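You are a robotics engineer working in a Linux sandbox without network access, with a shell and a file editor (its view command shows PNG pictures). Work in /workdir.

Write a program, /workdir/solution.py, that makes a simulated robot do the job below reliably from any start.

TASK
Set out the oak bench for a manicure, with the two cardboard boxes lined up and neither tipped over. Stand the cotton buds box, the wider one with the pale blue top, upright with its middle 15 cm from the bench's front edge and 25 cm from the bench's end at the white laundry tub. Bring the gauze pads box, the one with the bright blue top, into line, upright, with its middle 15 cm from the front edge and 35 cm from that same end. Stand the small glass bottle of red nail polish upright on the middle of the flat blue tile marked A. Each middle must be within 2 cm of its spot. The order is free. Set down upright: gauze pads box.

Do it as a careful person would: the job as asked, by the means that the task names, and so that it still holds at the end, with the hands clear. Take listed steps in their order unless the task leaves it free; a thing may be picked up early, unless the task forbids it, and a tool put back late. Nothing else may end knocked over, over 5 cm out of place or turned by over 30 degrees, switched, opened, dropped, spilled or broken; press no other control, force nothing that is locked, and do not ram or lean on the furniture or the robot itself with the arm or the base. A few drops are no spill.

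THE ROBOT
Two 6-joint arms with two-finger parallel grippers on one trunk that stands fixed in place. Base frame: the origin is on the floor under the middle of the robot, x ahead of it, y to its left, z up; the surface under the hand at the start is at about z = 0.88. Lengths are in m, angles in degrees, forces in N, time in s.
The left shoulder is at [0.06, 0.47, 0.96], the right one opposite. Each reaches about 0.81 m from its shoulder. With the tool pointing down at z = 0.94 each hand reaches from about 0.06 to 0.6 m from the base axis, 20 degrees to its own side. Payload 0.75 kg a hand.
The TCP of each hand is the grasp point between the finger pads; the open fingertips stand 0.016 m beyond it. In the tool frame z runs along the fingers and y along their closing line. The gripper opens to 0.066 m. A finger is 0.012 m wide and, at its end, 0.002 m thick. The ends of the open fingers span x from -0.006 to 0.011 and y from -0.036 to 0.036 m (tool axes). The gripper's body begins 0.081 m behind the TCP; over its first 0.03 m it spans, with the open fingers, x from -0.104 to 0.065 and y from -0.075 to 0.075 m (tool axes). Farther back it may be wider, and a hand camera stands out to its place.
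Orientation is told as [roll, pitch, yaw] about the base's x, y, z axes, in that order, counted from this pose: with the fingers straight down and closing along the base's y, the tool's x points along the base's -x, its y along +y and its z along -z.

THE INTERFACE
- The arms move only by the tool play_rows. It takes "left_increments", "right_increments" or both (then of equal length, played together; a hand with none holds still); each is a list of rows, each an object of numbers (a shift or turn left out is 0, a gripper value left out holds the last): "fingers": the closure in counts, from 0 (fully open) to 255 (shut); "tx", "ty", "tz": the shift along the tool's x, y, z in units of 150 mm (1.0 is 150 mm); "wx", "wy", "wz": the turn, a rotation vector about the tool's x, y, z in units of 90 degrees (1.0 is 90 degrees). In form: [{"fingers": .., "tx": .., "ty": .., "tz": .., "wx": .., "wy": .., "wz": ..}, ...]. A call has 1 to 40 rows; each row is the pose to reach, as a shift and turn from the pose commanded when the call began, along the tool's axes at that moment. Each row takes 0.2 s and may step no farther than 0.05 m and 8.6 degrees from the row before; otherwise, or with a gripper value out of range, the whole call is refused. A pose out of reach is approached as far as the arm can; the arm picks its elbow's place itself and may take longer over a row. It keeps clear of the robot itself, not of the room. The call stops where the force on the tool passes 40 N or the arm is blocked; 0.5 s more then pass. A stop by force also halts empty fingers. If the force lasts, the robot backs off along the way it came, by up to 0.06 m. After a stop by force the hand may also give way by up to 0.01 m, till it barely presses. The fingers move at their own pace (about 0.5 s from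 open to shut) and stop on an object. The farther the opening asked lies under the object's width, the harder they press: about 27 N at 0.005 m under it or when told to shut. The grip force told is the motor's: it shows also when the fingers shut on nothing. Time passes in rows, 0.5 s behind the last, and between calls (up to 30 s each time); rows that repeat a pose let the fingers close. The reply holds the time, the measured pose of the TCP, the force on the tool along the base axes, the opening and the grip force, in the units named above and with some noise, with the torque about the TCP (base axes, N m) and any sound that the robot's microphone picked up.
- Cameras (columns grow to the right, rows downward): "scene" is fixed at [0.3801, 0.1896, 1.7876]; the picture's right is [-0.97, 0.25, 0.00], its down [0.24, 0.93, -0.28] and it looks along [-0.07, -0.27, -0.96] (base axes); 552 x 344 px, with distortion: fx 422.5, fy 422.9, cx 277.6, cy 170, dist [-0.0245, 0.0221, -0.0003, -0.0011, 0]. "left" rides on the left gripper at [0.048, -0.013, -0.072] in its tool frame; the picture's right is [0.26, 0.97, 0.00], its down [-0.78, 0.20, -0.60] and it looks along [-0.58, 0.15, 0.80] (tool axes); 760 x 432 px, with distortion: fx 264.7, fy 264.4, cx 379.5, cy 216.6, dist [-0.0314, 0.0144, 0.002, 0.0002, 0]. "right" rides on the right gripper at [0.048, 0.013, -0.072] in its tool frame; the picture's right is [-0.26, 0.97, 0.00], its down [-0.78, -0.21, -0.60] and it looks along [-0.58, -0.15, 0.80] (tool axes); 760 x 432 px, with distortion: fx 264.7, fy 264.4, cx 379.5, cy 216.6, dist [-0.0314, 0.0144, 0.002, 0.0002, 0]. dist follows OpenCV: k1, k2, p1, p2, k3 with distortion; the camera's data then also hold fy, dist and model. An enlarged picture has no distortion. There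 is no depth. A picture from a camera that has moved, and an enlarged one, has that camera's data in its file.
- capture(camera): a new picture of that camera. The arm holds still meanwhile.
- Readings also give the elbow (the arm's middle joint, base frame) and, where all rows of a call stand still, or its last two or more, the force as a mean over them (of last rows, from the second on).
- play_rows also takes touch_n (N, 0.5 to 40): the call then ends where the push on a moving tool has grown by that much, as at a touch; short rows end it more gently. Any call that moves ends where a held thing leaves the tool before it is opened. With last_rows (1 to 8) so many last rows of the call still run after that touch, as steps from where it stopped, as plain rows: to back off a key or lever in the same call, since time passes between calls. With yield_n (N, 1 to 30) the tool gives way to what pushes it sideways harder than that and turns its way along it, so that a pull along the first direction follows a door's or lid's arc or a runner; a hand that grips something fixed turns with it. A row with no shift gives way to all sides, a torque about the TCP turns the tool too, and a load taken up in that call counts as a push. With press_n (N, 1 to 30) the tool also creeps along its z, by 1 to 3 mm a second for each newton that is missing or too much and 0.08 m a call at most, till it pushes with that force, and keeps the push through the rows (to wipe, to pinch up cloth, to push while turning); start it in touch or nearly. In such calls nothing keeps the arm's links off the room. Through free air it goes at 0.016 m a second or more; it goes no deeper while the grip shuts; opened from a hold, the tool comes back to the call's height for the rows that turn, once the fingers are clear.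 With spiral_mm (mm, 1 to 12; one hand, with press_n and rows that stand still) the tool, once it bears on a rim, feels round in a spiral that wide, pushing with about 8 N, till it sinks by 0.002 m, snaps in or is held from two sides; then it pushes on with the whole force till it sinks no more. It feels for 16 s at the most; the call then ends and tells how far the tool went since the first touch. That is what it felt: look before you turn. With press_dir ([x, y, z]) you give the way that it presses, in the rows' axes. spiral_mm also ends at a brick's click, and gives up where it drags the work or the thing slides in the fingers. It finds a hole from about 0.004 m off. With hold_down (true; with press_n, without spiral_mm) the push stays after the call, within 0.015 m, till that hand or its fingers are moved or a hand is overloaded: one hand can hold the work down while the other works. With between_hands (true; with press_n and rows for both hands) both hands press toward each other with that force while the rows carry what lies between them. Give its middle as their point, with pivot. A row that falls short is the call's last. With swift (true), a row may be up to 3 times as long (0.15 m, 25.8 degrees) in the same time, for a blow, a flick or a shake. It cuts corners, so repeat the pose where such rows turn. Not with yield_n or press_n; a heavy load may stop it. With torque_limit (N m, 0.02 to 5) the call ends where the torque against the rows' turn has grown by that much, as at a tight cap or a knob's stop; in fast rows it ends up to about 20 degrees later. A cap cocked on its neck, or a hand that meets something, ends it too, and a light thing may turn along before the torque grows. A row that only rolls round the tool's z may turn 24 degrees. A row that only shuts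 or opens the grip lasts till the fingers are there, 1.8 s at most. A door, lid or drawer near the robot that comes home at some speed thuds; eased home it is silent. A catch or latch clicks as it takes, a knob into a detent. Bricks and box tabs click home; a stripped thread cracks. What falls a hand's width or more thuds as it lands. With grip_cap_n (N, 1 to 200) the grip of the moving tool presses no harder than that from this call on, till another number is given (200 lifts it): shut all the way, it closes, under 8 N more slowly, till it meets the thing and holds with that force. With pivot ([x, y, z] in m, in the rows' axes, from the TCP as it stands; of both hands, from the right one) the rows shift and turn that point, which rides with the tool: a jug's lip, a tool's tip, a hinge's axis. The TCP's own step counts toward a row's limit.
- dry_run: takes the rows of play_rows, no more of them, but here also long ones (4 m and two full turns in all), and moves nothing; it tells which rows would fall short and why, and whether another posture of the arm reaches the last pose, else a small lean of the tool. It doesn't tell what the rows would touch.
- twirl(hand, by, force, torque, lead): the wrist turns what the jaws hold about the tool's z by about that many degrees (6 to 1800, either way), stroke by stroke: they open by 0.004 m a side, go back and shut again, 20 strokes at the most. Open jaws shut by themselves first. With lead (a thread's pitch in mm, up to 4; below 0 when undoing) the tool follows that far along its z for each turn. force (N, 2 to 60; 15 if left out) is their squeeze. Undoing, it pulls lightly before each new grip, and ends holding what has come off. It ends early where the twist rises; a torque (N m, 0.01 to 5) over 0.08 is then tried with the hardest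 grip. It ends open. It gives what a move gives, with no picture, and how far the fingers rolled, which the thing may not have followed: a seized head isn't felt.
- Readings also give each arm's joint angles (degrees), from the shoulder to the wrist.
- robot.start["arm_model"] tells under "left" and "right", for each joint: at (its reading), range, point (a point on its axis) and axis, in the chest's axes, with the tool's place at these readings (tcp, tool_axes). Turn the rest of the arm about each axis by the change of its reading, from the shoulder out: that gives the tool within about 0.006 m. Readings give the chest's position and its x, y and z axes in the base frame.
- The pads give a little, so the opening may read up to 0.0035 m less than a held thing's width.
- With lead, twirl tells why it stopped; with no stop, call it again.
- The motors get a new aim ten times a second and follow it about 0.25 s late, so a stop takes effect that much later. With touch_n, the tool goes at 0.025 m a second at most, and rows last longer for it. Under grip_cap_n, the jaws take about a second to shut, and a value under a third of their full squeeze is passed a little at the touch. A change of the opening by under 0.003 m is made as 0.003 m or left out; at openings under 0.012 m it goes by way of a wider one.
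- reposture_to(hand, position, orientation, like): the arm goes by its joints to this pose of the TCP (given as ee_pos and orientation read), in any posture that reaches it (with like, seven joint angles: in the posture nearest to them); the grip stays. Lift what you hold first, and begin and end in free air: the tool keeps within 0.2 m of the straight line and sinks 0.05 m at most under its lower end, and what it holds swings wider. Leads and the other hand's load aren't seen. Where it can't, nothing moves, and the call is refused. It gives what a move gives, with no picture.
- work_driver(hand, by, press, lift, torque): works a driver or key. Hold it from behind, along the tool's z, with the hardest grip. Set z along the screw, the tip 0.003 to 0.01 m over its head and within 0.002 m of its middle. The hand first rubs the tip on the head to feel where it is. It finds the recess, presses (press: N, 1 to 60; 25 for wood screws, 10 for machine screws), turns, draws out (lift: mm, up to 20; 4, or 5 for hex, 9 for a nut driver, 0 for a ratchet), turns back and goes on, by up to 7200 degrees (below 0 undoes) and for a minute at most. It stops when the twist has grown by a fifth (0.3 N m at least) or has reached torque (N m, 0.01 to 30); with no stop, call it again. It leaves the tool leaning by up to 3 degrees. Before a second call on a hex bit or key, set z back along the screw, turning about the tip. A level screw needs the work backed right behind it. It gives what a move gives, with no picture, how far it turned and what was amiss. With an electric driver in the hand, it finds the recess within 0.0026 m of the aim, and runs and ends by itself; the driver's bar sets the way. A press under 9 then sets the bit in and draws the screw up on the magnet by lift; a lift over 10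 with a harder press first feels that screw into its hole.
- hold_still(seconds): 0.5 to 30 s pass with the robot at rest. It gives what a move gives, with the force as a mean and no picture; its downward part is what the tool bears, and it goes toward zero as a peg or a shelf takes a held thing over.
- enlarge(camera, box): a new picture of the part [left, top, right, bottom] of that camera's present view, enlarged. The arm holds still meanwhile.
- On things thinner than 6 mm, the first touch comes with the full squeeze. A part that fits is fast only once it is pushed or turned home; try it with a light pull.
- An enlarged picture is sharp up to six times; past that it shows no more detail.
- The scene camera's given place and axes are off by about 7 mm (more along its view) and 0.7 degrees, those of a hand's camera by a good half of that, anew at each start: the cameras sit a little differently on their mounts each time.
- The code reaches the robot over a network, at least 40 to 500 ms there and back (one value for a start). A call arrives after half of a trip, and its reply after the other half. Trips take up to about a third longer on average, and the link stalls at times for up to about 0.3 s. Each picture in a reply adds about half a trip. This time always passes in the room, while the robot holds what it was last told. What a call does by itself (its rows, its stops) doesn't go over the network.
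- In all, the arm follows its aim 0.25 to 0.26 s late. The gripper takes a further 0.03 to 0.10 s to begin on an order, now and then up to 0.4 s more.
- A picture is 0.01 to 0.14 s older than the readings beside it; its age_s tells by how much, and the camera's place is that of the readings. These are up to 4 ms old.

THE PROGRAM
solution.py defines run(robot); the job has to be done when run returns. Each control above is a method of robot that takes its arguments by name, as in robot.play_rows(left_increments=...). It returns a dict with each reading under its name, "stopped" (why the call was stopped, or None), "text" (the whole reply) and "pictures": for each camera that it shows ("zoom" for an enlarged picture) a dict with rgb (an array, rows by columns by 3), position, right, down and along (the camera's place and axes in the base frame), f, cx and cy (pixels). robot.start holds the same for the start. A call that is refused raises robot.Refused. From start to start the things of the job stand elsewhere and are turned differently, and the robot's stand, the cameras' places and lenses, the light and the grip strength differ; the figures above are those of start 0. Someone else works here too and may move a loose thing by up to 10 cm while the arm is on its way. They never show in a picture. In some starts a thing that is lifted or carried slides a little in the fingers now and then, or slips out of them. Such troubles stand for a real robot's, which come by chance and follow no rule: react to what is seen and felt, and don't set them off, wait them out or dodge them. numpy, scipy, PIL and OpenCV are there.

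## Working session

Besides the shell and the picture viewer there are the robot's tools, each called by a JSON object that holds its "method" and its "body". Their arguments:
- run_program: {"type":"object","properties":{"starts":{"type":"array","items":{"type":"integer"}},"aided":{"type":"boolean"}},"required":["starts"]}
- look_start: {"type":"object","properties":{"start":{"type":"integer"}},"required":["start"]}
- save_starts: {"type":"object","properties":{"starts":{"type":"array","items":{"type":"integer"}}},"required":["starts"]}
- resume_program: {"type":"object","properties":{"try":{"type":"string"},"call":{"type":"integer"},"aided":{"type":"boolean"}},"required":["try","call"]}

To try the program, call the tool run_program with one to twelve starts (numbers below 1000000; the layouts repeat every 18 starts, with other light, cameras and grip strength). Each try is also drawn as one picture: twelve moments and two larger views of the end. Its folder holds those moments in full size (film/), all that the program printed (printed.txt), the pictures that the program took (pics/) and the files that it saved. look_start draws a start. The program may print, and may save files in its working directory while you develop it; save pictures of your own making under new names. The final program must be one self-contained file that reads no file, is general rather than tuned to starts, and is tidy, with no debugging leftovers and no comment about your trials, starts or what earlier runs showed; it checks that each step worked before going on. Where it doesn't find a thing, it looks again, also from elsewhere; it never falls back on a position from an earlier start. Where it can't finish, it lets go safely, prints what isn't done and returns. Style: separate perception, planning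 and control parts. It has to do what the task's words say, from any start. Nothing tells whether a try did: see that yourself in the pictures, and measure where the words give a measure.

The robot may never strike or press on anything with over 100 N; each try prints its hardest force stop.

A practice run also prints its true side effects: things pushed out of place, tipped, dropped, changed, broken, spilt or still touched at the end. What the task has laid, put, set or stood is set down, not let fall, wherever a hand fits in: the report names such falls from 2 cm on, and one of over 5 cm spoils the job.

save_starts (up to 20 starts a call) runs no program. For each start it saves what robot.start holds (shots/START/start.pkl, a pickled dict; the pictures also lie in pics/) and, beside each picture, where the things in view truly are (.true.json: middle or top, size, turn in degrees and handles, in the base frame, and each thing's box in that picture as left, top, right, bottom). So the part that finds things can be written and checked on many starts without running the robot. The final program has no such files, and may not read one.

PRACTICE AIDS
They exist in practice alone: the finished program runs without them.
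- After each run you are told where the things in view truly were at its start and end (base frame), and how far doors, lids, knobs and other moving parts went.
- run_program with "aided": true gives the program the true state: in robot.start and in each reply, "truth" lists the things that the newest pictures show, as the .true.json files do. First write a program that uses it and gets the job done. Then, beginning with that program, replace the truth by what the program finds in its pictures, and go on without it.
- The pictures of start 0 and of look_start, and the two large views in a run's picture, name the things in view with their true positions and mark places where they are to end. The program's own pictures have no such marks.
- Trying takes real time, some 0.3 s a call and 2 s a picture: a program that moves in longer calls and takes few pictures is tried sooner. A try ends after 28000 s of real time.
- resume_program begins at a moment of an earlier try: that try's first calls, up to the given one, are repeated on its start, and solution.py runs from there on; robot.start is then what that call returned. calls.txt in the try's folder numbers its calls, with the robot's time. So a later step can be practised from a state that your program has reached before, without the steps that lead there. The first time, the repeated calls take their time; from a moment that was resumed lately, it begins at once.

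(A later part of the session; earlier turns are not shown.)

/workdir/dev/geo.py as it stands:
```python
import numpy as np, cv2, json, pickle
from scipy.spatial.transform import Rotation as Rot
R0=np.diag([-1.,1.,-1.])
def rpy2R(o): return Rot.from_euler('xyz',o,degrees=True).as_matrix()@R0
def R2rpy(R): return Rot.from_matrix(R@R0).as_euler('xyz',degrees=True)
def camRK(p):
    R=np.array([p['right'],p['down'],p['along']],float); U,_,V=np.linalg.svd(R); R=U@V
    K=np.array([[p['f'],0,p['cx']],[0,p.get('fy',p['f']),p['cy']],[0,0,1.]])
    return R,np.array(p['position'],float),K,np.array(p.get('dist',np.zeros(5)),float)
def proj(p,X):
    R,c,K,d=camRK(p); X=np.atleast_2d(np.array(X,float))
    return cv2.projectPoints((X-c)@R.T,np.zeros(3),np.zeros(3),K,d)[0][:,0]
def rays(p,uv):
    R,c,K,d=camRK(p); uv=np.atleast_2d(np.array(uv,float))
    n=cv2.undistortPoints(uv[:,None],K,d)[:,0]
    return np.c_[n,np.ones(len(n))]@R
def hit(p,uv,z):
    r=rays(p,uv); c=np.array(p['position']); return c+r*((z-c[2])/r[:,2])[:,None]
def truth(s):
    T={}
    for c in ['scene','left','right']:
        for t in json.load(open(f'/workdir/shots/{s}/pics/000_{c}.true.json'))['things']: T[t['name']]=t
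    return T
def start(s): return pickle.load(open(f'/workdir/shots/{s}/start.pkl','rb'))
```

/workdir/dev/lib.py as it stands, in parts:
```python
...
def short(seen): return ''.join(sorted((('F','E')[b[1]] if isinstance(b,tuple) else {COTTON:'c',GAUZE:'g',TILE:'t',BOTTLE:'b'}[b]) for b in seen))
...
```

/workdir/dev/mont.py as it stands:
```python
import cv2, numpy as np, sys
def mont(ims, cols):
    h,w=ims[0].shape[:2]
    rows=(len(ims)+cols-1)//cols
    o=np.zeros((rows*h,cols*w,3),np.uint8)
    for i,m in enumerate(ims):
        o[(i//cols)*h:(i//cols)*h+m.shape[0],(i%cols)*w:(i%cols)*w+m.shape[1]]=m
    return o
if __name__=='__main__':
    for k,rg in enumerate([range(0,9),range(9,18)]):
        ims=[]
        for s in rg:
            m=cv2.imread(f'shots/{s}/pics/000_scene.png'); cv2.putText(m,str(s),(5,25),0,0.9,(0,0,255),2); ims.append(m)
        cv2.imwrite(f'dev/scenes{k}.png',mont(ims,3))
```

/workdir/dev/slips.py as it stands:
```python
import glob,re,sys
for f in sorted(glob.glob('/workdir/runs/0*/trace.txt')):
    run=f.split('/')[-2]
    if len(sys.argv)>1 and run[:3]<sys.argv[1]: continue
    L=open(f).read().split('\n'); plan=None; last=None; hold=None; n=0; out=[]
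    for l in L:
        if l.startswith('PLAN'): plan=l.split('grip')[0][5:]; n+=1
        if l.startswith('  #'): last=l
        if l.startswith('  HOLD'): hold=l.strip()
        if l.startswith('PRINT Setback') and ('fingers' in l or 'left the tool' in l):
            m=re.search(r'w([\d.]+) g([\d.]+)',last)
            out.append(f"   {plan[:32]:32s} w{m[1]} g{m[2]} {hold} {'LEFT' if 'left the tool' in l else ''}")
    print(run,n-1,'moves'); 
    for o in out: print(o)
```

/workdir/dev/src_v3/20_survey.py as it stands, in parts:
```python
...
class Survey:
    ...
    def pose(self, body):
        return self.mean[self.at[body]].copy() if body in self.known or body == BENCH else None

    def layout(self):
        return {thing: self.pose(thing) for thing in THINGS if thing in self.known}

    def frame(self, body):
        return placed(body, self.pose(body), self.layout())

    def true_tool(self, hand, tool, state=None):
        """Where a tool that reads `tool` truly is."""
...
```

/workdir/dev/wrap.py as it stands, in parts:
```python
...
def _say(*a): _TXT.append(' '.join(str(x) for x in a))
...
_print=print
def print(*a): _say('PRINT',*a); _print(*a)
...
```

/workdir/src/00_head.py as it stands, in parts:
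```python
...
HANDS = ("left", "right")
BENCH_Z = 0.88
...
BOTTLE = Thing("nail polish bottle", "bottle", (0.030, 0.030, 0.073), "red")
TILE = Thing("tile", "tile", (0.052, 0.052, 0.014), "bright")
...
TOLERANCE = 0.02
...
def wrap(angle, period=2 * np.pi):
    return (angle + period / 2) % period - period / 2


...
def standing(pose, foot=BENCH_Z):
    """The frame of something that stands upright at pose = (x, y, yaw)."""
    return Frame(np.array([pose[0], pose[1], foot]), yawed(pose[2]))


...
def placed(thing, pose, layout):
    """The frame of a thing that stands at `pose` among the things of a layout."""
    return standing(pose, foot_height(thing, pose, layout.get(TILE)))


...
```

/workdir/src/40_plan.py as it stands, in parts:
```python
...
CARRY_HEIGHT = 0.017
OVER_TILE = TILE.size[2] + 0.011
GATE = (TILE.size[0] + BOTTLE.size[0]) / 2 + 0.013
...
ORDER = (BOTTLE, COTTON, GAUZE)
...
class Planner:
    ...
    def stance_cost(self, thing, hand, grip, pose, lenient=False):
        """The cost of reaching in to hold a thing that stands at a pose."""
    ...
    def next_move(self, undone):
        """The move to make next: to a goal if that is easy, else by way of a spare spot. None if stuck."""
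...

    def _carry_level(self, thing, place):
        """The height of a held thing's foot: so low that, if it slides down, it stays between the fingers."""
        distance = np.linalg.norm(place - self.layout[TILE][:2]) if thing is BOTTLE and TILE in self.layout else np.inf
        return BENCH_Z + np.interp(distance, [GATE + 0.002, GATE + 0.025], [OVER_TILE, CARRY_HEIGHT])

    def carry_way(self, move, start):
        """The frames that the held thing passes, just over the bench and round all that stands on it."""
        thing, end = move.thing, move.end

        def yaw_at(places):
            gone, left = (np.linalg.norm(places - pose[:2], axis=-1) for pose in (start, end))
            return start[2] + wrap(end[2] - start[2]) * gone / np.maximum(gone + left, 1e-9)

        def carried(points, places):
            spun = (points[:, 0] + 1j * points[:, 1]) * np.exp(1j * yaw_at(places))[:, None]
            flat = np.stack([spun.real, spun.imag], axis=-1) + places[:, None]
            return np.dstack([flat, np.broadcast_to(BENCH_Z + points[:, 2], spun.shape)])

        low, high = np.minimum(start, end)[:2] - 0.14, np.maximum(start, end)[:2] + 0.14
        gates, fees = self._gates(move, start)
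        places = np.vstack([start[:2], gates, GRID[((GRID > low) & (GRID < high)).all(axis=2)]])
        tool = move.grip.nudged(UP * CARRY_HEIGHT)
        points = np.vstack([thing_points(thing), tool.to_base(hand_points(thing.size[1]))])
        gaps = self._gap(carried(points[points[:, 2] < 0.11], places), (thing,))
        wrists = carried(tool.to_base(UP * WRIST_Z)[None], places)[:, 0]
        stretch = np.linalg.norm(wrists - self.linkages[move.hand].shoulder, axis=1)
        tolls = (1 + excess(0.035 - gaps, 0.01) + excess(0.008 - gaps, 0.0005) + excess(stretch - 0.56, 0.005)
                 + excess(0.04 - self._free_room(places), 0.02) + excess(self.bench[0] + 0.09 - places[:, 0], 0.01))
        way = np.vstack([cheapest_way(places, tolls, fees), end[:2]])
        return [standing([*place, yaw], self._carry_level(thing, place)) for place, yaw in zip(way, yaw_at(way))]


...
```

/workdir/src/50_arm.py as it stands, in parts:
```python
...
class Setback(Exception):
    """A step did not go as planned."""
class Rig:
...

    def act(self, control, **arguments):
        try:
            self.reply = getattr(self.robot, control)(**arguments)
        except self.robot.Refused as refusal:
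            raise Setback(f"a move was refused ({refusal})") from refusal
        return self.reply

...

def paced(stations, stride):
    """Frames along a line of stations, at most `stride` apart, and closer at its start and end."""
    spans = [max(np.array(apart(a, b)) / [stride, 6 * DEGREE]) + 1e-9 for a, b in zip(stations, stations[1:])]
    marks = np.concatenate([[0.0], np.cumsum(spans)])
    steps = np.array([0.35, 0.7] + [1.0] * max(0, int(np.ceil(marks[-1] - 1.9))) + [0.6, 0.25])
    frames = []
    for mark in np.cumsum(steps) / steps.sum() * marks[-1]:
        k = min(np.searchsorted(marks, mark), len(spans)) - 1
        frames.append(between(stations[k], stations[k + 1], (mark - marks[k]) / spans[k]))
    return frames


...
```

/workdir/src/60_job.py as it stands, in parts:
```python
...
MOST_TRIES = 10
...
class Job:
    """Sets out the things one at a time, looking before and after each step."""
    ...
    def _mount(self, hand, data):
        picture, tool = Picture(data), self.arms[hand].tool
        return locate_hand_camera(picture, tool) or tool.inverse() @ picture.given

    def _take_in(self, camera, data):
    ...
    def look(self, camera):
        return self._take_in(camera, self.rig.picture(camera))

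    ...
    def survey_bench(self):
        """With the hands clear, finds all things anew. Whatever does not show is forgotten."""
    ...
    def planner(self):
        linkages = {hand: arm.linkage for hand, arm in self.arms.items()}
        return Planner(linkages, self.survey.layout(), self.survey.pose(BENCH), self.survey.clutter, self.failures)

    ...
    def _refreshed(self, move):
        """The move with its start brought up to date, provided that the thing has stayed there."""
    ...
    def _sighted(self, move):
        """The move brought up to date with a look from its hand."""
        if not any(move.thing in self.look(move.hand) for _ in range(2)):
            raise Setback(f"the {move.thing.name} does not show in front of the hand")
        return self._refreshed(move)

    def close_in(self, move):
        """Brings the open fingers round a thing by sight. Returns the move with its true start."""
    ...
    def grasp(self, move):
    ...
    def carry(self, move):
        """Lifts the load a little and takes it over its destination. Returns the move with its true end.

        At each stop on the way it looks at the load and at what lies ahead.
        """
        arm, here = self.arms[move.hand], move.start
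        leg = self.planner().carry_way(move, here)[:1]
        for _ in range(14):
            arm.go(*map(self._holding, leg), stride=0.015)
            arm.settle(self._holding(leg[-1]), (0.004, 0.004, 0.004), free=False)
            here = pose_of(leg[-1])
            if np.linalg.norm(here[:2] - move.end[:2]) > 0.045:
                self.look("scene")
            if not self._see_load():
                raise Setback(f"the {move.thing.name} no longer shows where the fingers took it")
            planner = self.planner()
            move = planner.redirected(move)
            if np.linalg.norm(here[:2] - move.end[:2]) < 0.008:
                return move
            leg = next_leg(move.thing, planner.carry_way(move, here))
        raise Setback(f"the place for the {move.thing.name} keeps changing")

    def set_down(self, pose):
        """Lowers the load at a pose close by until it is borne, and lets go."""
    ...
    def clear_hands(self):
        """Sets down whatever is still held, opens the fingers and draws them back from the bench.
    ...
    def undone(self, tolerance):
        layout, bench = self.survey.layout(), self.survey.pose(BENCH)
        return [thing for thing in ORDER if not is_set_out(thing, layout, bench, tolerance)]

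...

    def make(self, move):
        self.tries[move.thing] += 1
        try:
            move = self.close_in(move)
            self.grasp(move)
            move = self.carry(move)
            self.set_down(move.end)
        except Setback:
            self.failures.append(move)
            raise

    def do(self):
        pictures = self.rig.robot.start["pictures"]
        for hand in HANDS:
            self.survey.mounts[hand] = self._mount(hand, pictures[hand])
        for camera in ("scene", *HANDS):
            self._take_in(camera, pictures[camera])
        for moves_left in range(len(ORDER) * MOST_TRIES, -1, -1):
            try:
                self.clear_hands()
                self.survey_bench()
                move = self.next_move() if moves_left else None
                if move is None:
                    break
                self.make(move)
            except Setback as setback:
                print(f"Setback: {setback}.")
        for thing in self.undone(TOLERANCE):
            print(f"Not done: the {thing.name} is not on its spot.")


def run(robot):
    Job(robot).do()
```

```bash
cd /workdir && cp -r src dev/src_v4 && python - <<'EOF'
import re
p='src/40_plan.py'; s=open(p).read()
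old=s[s.index("    def _carry_level(self, thing, place):"):s.index("    def carry_way(self, move, start):")]
new='''    def lifted(self, thing, pose):
        """The frame of a thing carried over a pose: so low that, if it slides down, it stays between the fingers."""
        level = CARRY_HEIGHT
        if thing is BOTTLE and TILE in self.layout:
            distance = np.linalg.norm(pose[:2] - self.layout[TILE][:2])
            level = np.interp(distance, [GATE + 0.002, GATE + 0.025], [OVER_TILE, CARRY_HEIGHT])
        return standing(pose, BENCH_Z + level)

'''
s=s.replace(old,new)
s=s.replace("        return [standing([*place, yaw], self._carry_level(thing, place)) for place, yaw in zip(way, yaw_at(way))]\n",
"        return [self.lifted(thing, pose) for pose in np.column_stack([way, yaw_at(way)])]\n")
open(p,'w').write(s)

p='src/50_arm.py'; s=open(p).read()
old=s[s.index("    def act(self, control, **arguments):"):s.index("def paced(")]
new='''    def _call(self, control, **arguments):
        try:
            return getattr(self.robot, control)(**arguments)
        except self.robot.Refused as refusal:
            raise Setback(f"{control} was refused ({refusal})") from refusal

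    def act(self, control, **arguments):
        self.reply = self._call(control, **arguments)
        return self.reply

    def picture(self, camera, box=None):
        if box is None:
            return self._call("capture", camera=camera)["pictures"][camera]
        return self._call("enlarge", camera=camera, box=box)["pictures"]["zoom"]


'''
s=s.replace(old,new)
open(p,'w').write(s)

p='src/60_job.py'; s=open(p).read()
s=s.replace('''        arm, here = self.arms[move.hand], move.start
        leg = self.planner().carry_way(move, here)[:1]
''','''        arm, leg = self.arms[move.hand], [self.planner().lifted(move.thing, move.start)]
''')
s=s.replace('''        """The move brought up to date with a look from its hand."""
        if not any(move.thing in self.look(move.hand) for _ in range(2)):
            raise Setback(f"the {move.thing.name} does not show in front of the hand")
        return self._refreshed(move)
''','''        """The move brought up to date with a look from its hand, provided that the hand still fits in."""
        if not any(move.thing in self.look(move.hand) for _ in range(2)):
            raise Setback(f"the {move.thing.name} does not show in front of the hand")
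        move = self._refreshed(move)
        if np.isinf(self.planner().stance_cost(move.thing, move.hand, move.grip, move.start, lenient=True)):
            raise Setback(f"the hand cannot reach in to the {move.thing.name} as planned")
        return move
''')
old=s[s.index("    def make(self, move):"):]
new='''    def make(self, move):
        """Makes a move, which counts as failed until it is through."""
        self.tries[move.thing] += 1
        self.failures.append(move)
        move = self.close_in(move)
        self.grasp(move)
        move = self.carry(move)
        self.set_down(move.end)
        self.failures.pop()

    def do(self):
        """Works in rounds. Each begins by letting go and looking afresh, whatever cut the last one short."""
        pictures = self.rig.robot.start["pictures"]
        for hand in HANDS:
            self.survey.mounts[hand] = self._mount(hand, pictures[hand])
        for camera in ("scene", *HANDS):
            self._take_in(camera, pictures[camera])
        for moves_left in range(len(ORDER) * MOST_TRIES, -1, -1):
            try:
                self.clear_hands()
                self.survey_bench()
                move = self.next_move() if moves_left else None
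                if move is None:
                    break
                self.make(move)
            except Exception as trouble:
                print(f"{type(trouble).__name__}: {trouble}.")
        for thing in self.undone(TOLERANCE):
            print(f"Not done: the {thing.name} is not on its spot.")


def run(robot):
    Job(robot).do()
'''
s=s.replace(old,new)
open(p,'w').write(s)
EOF
grep -n "\.frame(" src/*.py dev/wrap.py; cat dev/wrap.py; cat dev/build.sh; grep -n "_carry_level" -r dev/*.py src
```

```text
# ---- dev logging ----
import pickle as _pk, time as _tm, traceback as _tb
_LOG=[]; _TXT=[]
def _say(*a): _TXT.append(' '.join(str(x) for x in a))
_SH={COTTON:'c',GAUZE:'g',TILE:'t',BOTTLE:'b',(BENCH,0):'F',(BENCH,1):'E'}
class _Spy:
    def __init__(s,r): s._r=r; s.start=r.start; s.Refused=r.Refused; _LOG.append(('start',{},r.start)); s.n=0
    def __getattr__(s,n):
        def f(**k):
            s.n+=1
            r=getattr(s._r,n)(**k); _LOG.append((n,k,r))
            if n in('play_rows','reposture_to','hold_still'):
                h=k.get('hand') or ('left' if 'left_increments' in k else 'right')
                _say(f"  #{s.n} {n[:4]} {h[0]} n{len(k.get(h+'_increments',[]))} t{r['t']} p{r[h+'_ee_pos']} o{r[h+'_orientation']} F{r[h+'_force']} w{r[h+'_grip_width']} g{r[h+'_grasp_force']}",r['stopped'] or '',{a:b for a,b in r.items() if not a.startswith(('left_','right_','chest','left joints','right joints')) and a not in('t','text','stopped','pictures','truth')} or '')
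            return r
        return f
def _wrap(cls,name,post=None,pre=None):
    old=getattr(cls,name)
    def new(self,*a,**k):
        if pre: pre(self,*a,**k)
        r=old(self,*a,**k)
        if post: post(self,r,*a,**k)
        return r
    setattr(cls,name,new)
def _mm(v): return np.round(np.array(v)*1e3,1).tolist()
def _fol(self,r,tools,*a,**k): _say('     err',_mm(self.tool.origin-tools[-1].origin),np.round(rotvec_of(self.tool.axes@tools[-1].axes.T)/DEGREE,1).tolist())
_wrap(Arm,'follow',_fol)
def _tk(self,r,view,*a,**k):
    _LOG.append(('state',{},dict(mean=self.mean.copy(),cov=self.cov.copy(),known=[_SH[x] for x in self.known],seen=[_SH[x] for x in r],source=view.source,mounts={h:(m.origin,m.axes) for h,m in self.mounts.items()},clear=view.picture.clear>.5,clutter=self.clutter.copy())))
    e=self.mean[self.at[view.source]]
    _say(f"  look{sum(x[0]=='state' for x in _LOG)-1} {view.source} {''.join(sorted(_SH[x] for x in r))} e{_mm(e[:3])}{np.round(e[3:]/DEGREE,1).tolist()}",*[f"{_SH.get(b,'B')}({p[0]:.3f},{p[1]:.3f},{p[2]/DEGREE:.0f})" for b,p in [(BENCH,self.pose(BENCH)),*self.layout().items()]])
_wrap(Survey,'take_in',_tk)
_wrap(Planner,'next_move',lambda s,m,*a,**k:_say('PLAN',m and f"{m.thing.name} {m.hand} lean{np.degrees(np.arccos(-m.grip.axes[2,2])):.0f} grip{_mm(m.grip.origin)} {np.round(m.start,3)}->{np.round(m.end,3)} cost{m.cost:.1f} {m.to_goal}"))
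for _n in ('close_in','grasp','carry','set_down','clear_hands','survey_bench'): _wrap(Job,_n,pre=(lambda n:lambda *a,**k:_say(n.upper()))(_n))
_giv=grip_in_view
def grip_in_view(p,c,t,g):
    r=_giv(p,c,t,g); _say('  HOLD',r and f"{_mm(r.origin-g.origin)} {np.round(rotvec_of(r.axes@g.axes.T)/DEGREE,1).tolist()}"); return r
_print=print
def print(*a): _say('PRINT',*a); _print(*a)
_run=run
def run(robot):
    t=_tm.process_time()
    try: _run(_Spy(robot))
    except Exception: _say(_tb.format_exc()); _print(_tb.format_exc()[-300:])
    finally:
        _say('cpu',_tm.process_time()-t)
        open('trace.txt','w').write('\n'.join(_TXT)+'\n'); _pk.dump(_LOG,open('log.pkl','wb'))
_wrap(Job,'grasp',post=lambda s,r,m:_say('  TAKEN',_mm(s.load.taken.origin-m.grip.origin)))
#!/bin/bash
cd /workdir
if [ "$1" = final ]; then cat src/*.py > solution.py; else cat src/*.py dev/wrap.py > solution.py; fi
python -c "import runpy; runpy.run_path('solution.py')"
```

```bash
cd /workdir/dev && python sum.py 025 2>&1 | tail -30; python slips.py 025 | tail -30; grep -h TAKEN ../runs/025_*/trace.txt | tr -d '\n' | sed 's/ *TAKEN//g'; echo; grep -B12 -A8 "does not show" ../runs/025_start90/trace.txt | cut -c1-200
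```

```text
025_11 L11  c(-4,-5) g(0,2) bR30~ bL55 !slid9.4 bL55 cL21~ !slid15.9 cL21~ cR28 !slid13.7 cR28 gL42
025_50 L14  c(50,243) g(-8,213) bR40 !slid23.6 bR40 CRASH
025_52 L16  c(1,-4) g(1,-3) bL45 cL21~ LO LO LO cR21 !slid16.2 gL21
025_85 L13  c(2,-6) g(3,1) bR40 cR35 gL42
025_89 L17  c(0,-3) g(2,3) bR20 cR28 gL49 !slid9.0 gL21~ gR14
025_90 L0  c(5,-6) g(0,-1) bR40 cR28 !s not show in front of the hand. cR28 gL42
025_91 L1  c(3,-3) g(6,4) bR30 cR35 gL42
025_92 L2  c(3,-10) g(6,1) bR25 !slid15.3 bR25 !slid19.5 bR35 cR28 gR28
025_93 L3  c(0,-0) g(2,8) bR25 cR21 gL49
025_94 L4  c(3,-10) g(0,-1) bR50 cR35 gL42
025_95 L5  c(-1,-1) g(-3,4) bR35 cR28 !slid15.1 cR28 gL42
025_96 L6  c(6,-2) g(3,6) bR20 cR35 gL42
025_start11 8 moves
   nail polish bottle left lean55   w0.0179 g7.7 HOLD [0.4, -0.0, 9.4] [-0.0, -0.3, 0.0] 
   cotton buds box left lean21      w0.039 g7.6 HOLD [0.6, -0.0, 15.9] [0.0, 0.5, -0.0] 
   cotton buds box right lean28     w0.039 g8.2 HOLD [-0.7, 0.0, 13.7] [0.0, 0.8, -0.0] 
025_start50 1 moves
   nail polish bottle right lean40  w0.0178 g8.1 HOLD [2.3, -0.0, 23.6] [-0.0, -3.5, -0.0] 
025_start52 4 moves
   cotton buds box right lean21     w0.0389 g9.5 HOLD [-0.5, 0.0, 16.2] [0.0, 0.7, 0.0] 
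025_start85 3 moves
025_start89 5 moves
   gauze pads box left lean49       w0.0388 g9.0 HOLD [-1.1, -0.0, 9.0] [0.0, -0.1, -0.0] 
025_start90 4 moves
025_start91 3 moves
025_start92 5 moves
   nail polish bottle right lean25  w0.0182 g8.2 HOLD [-0.7, 0.0, 15.3] [0.0, -0.2, 0.0] 
   nail polish bottle right lean25  w0.0178 g9.1 HOLD [-1.0, 0.0, 19.5] [-0.0, 0.4, -0.0] 
025_start93 3 moves
025_start94 3 moves
025_start95 4 moves
   cotton buds box right lean28     w0.0392 g8.1 HOLD [0.0, 0.0, 15.1] [0.0, 0.6, 0.0] 
025_start96 3 moves
 [3.1, 0.0, 2.1] [-0.6, 0.0, -1.9] [2.2, 0.0, -2.6] [0.6, -0.0, -2.6] [0.4, 0.0, -2.5] [2.7, -0.0, 0.1] [3.6, -0.0, 1.5] [-0.2, 0.0, -2.2] [-0.7, 0.0, -3.1] [2.6, -0.0, 0.9] [3.1, 0.0, -0.7] [0.6, -0.0, -5.0] [1.6, 0.0, -2.4] [2.4, -0.0, -3.8] [3.4, -0.0, 1.1] [2.8, 0.0, 0.3] [0.9, -0.0, -3.0] [0.2, -0.0, -3.7] [-0.6, 0.0, -3.2] [-1.6, -0.0, -4.7] [0.7, -0.0, -4.6] [-0.1, 0.0, -3.5] [1.9, 0.0, 1.0] [-0.1, 0.0, -4.1] [-0.0, -0.0, -2.0] [0.9, 0.0, 0.4] [2.2, -0.0, -0.8] [0.3, -0.0, -4.0] [0.5, 0.0, -3.0] [0.3, 0.0, -1.0] [-1.4, 0.0, -2.2] [1.0, 0.0, -4.4] [1.9, -0.0, 0.4] [-0.8, -0.0, -3.7] [0.3, 0.0, -0.8] [0.9, 0.0, 0.1] [0.5, -0.0, -0.5] [3.0, -0.0, 2.8] [0.3, -0.0, -3.4] [1.6, 0.0, 2.7] [2.6, -0.0, -0.6] [2.3, 0.0, 1.6] [1.7, -0.0, -2.2] [0.5, 0.0, -5.3] [2.1, -0.0, 1.7] [3.5, 0.0, -0.6]
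     err [-0.9, 1.0, 0.5] [0.0, -0.0, 0.1]
SURVEY_BENCH
  #31 play r n18 t57.8 p[0.2811, -0.4206, 1.12] o[-0.4, -0.3, 0.1] F[6.0, 3.1, 3.8] w0.066 g0.0  
     err [1.1, -0.6, 0.0] [-0.4, -0.3, 0.1]
  look16 scene EFcgt e[4.6, 8.6, 20.6][-0.4, -0.4, -0.3] B(0.208,-0.466,-0) c(0.394,0.038,90) g(0.359,0.174,90) b(0.585,-0.072,37) t(0.586,-0.071,3)
  look17 scene Fbcgt e[4.5, 8.8, 19.6][-0.4, -0.4, -0.4] B(0.208,-0.466,-0) c(0.396,0.037,90) g(0.360,0.174,90) b(0.586,-0.071,37) t(0.587,-0.071,3)
PLAN cotton buds box right lean28 grip[-4.7, 0.0, 58.8] [0.396 0.037 1.575]->[ 0.359 -0.219  1.567] cost1.6 True
CLOSE_IN
  #34 play r n19 t64.0 p[0.3965, -0.0095, 1.0271] o[2.3, -28.7, 87.5] F[4.1, 2.8, 6.7] w0.066 g0.1  
     err [0.7, -0.5, -2.2] [-0.2, -0.3, 0.2]
  look18 right gt e[-1.0, 1.0, -0.6][-0.7, -3.0, 1.0] B(0.209,-0.466,-0) g(0.360,0.174,90) b(0.587,-0.072,37) t(0.587,-0.071,3)
  look19 right gt e[-1.5, 1.0, -1.0][-0.7, -3.2, 0.9] B(0.209,-0.467,-0) g(0.361,0.174,90) b(0.587,-0.072,37) t(0.588,-0.072,3)
PRINT Setback: the cotton buds box does not show in front of the hand.
CLEAR_HANDS
SURVEY_BENCH
  #37 play r n19 t70.4 p[0.2813, -0.4225, 1.1223] o[-0.3, -0.3, -0.4] F[9.5, 3.4, 6.3] w0.066 g0.0  
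     err [1.3, -2.5, 2.3] [-0.3, -0.3, -0.4]
  look20 scene EFcgt e[4.7, 8.6, 20.6][-0.4, -0.4, -0.4] B(0.209,-0.467,-0) c(0.306,0.066,99) g(0.360,0.174,90) b(0.587,-0.072,37) t(0.587,-0.072,3)
  look21 scene Fbcgt e[4.7, 8.1, 19.8][-0.4, -0.4, -0.4] B(0.209,-0.466,-0) c(0.307,0.067,99) g(0.361,0.174,90) b(0.586,-0.072,37) t(0.587,-0.071,3)
PLAN cotton buds box right lean28 grip[-4.7, 0.0, 58.8] [0.307 0.067 1.727]->[ 0.36  -0.219  1.568] cost1.1 True
CLOSE_IN
```

```bash
cd /workdir && python - <<'EOF'
p='src/20_survey.py'; s=open(p).read()
s=s.replace('''    def frame(self, body):
        return placed(body, self.pose(body), self.layout())

''','')
open(p,'w').write(s)
p='dev/wrap.py'; s=open(p).read()
s=s.replace("def print(*a): _say('PRINT',*a); _print(*a)","""import sys as _sys
def print(*a):
    _say('PRINT',*a); _print(*a)
    if _sys.exc_info()[1] is not None and not isinstance(_sys.exc_info()[1],Setback): _say(_tb.format_exc())""")
open(p,'w').write(s)
EOF
grep -n "\.frame(" dev/*.py | head; dev/build.sh; cat dev/sum.py; cd dev && timeout 500 python t3.py 2>&1 | tail -20
```

```text
dev/ds2.py:8:    S=survey_of(LK[j]); V=view_of(LK[i]); cam=S.camera(V,S.mean); P=V.picture; F=S.frame(BOTTLE)
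dev/ev2.py:8:        est=B.to_own(S.frame(t).origin)[:2]-SPOTS[t]; tru=np.array(T[t]['centre'][:2])-c[:2]-SPOTS[t]
dev/lib.py:16:        F=S.frame(b); eye=F.to_own(cam.origin)
dev/prof.py:6:    lk=looks(run)[i]; S=survey_of(lk); v=view_of(lk); P=v.picture; cam=S.camera(v,S.mean); F=S.frame(BOTTLE)
dev/sum.py:9:        if t in S.known: e=(B.to_own(S.frame(t).origin)[:2]-SPOTS[t])*1e3; txt+=f" {short([t])}({e[0]:.0f},{e[1]:.0f})"
dev/t1b.py:18:    rel=[(standing(S.pose(BENCH)).to_own(S.frame(b).origin)[:2]-(T[b][:2]-T[BENCH][:2]))*1e3 for b in (COTTON,) if b in S.known and set(BENCH_EDGES)<=S.known]
# python sum.py PREFIX : per run: final estimate, setbacks, plans, lookouts
from v import *
import os,re
for run in sorted(map(os.path.basename,sum((glob.glob(f'/workdir/runs/{p}*') for p in sys.argv[1:]),[]))):
    s=int(run.split('start')[1]); LK=looks(run); c=corner(s); S=survey_of(LK[-1]); T={}
    for lk in LK: T.update(tr_of(lk))
    B=standing(S.pose(BENCH)); txt=''
    for t in (COTTON,GAUZE):
        if t in S.known: e=(B.to_own(S.frame(t).origin)[:2]-SPOTS[t])*1e3; txt+=f" {short([t])}({e[0]:.0f},{e[1]:.0f})"
        if t in T: e=(np.array(T[t]['centre'][:2])-c[:2]-SPOTS[t])*1e3; txt+=f"/({e[0]:.0f},{e[1]:.0f})"
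    ev=[]; sv=0
    for l in open(f'/workdir/runs/{run}/trace.txt'):
        w=l.split()
        if l.startswith('PLAN') and w[1]!='None': ev.append({'n':'b'}.get(w[1][0],w[1][0])+w[4][0].upper()+w[5][4:]+('' if w[-1]=='True' else '~'))
        if l.startswith('SURVEY'): sv=1
        if l.startswith('PLAN'): sv=0
        if sv and l.startswith('  look') and w[1] in HANDS: ev.append('LO')
        if l.startswith('  HOLD'): hold=l
        if l.startswith('PRINT'): ev.append('!slid'+(hold.split()[3][:-1] if 'None' not in hold else 'None') if 'fingers took' in l else '!'+l[15:].strip()[-32:])
        if 'Traceback' in l: ev.append('CRASH')
    print(run[:4]+run[9:],f'L{s%18}',txt,*ev)
0 bR l40 o-6 c1.3 g11 s0.2 | cR l28 o-5 c1.6 g43 s0.7 | gL l42 o-7 c2.5 g13 s0.9 0.8s
1 bR l30 o-5 c0.5 g11 s1.1 | cR l35 o-6 c2.2 g12 s0.9 | gL l42 o-7 c2.4 g13 s0.8 0.8s
2 bR l25 o-4 c0.3 g11 s0.4 | cR l28 o-5 c1.2 g18 s0.5 | gR l28 o-5 c1.3 g13 s0.5 0.8s
3 bR l25 o-4 c0.4 g11 s0.0 | cR l21 o-4 c1.0 g34 s0.4 | gL l49 o-8 c4.2 g13 s1.7 0.7s
4 bR l50 o-8 c2.7 g11 s1.0 | cR l35 o-6 c2.0 g46 s0.7 | gL l42 o-7 c2.4 g13 s0.9 0.8s
5 bR l35 o-6 c0.6 g11 s0.4 | cR l28 o-5 c1.3 g59 s0.5 | gL l42 o-7 c2.5 g13 s0.9 0.7s
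6 bR l20 o-3 c0.3 g11 s0.0 | cR l35 o-28 c6.3 g3 s0.7 | gL l42 o-7 c2.3 g13 s0.8 1.2s
7 bR l35 o-6 c0.6 g11 s0.0 | cR l42 o-7 c2.7 g31 s0.9 | gL l28 o-5 c1.4 g13 s0.5 0.8s
8 bL l45 o-7 c1.5 g11 s0.5 | cR l49 o-8 c4.9 g49 s2.4 | gL l21 o-4 c1.0 g13 s0.4 0.8s
9 bR l35 o-6 c0.6 g11 s0.0 | cR l21 o-4 c0.9 g32 s0.4 | gR l28 o-16 c3.6 g13 s2.1 0.7s
10 bR l40 o-6 c1.2 g11 s0.5 | cR l35 o-6 c2.3 g43 s1.0 | gL l42 o-7 c2.4 g13 s0.9 0.7s
11 bR l30 o-5 c6.2 g98 s0.0 via(0.50,-0.08) | bL l55 o-8 c3.1 g11 s1.0 | cL l21 o-4 c4.3 g30 s0.2 via(0.36,0.00) | cR l21 o-4 c0.7 g151 s0.3 | gL l35 o-6 c2.3 g13 s1.0 3.2s
12 bR l40 o-6 c1.0 g11 s0.0 | cR l42 o-7 c2.7 g27 s0.9 | gL l28 o-5 c1.4 g13 s0.5 0.8s
13 bR l40 o-6 c1.4 g11 s0.2 | cR l35 o-6 c1.8 g53 s0.7 | gL l42 o-7 c2.5 g13 s0.9 0.7s
14 bR l40 o-6 c1.0 g11 s0.0 | cR l35 o-6 c1.7 g17 s0.7 | gL l42 o-7 c2.3 g13 s0.8 0.7s
15 bR l35 o-6 c0.6 g11 s0.0 | cR l35 o-6 c2.3 g41 s0.9 | gL l42 o-7 c2.5 g13 s0.9 0.8s
16 bL l45 o-7 c1.4 g11 s0.6 | cL l21 o-4 c4.1 g32 s0.3 via(0.36,0.00) | cR l21 o-4 c0.6 g213 s0.2 | gL l21 o-4 c1.0 g13 s0.4 1.9s
17 bR l20 o-3 c0.2 g11 s0.2 | cR l28 o-5 c1.4 g35 s0.5 | gL l49 o-8 c4.2 g13 s1.7 0.7s
```

```bash
cd /workdir/dev && grep -n "^import\|^from\|exec\|runpy" lib.py v.py | head; head -8 lib.py; python - <<'EOF'
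s=open('lib.py').read()
lines=s.split('\n')
i=max(k for k,l in enumerate(lines[:8]) if 'exec' in l or 'import' in l)
lines.insert(i+1,"Survey.frame=lambda self,body: placed(body,self.pose(body),self.layout())")
open('lib.py','w').write('\n'.join(lines))
EOF
python sum.py 025_start50
```

```text
lib.py:1:import sys,glob,pickle,time,json; sys.path.insert(0,'/workdir/dev')
lib.py:2:for _f in sorted(glob.glob('/workdir/src/[0-8]*.py')): exec(compile(open(_f).read(),_f,'exec'))
lib.py:3:from geo import start,truth
lib.py:4:from mont import mont
v.py:2:from lib import *
import sys,glob,pickle,time,json; sys.path.insert(0,'/workdir/dev')
for _f in sorted(glob.glob('/workdir/src/[0-8]*.py')): exec(compile(open(_f).read(),_f,'exec'))
from geo import start,truth
from mont import mont
np.set_printoptions(suppress=True,linewidth=200,precision=1)
NAMES={COTTON:'cotton buds box',GAUZE:'gauze pads box',BOTTLE:'nail polish bottle',TILE:'bath letter tile'}
def corner(s):
    s%=18
025_50 L14  c(50,243) g(-8,213) bR40 !slid23.6 bR40 CRASH
```

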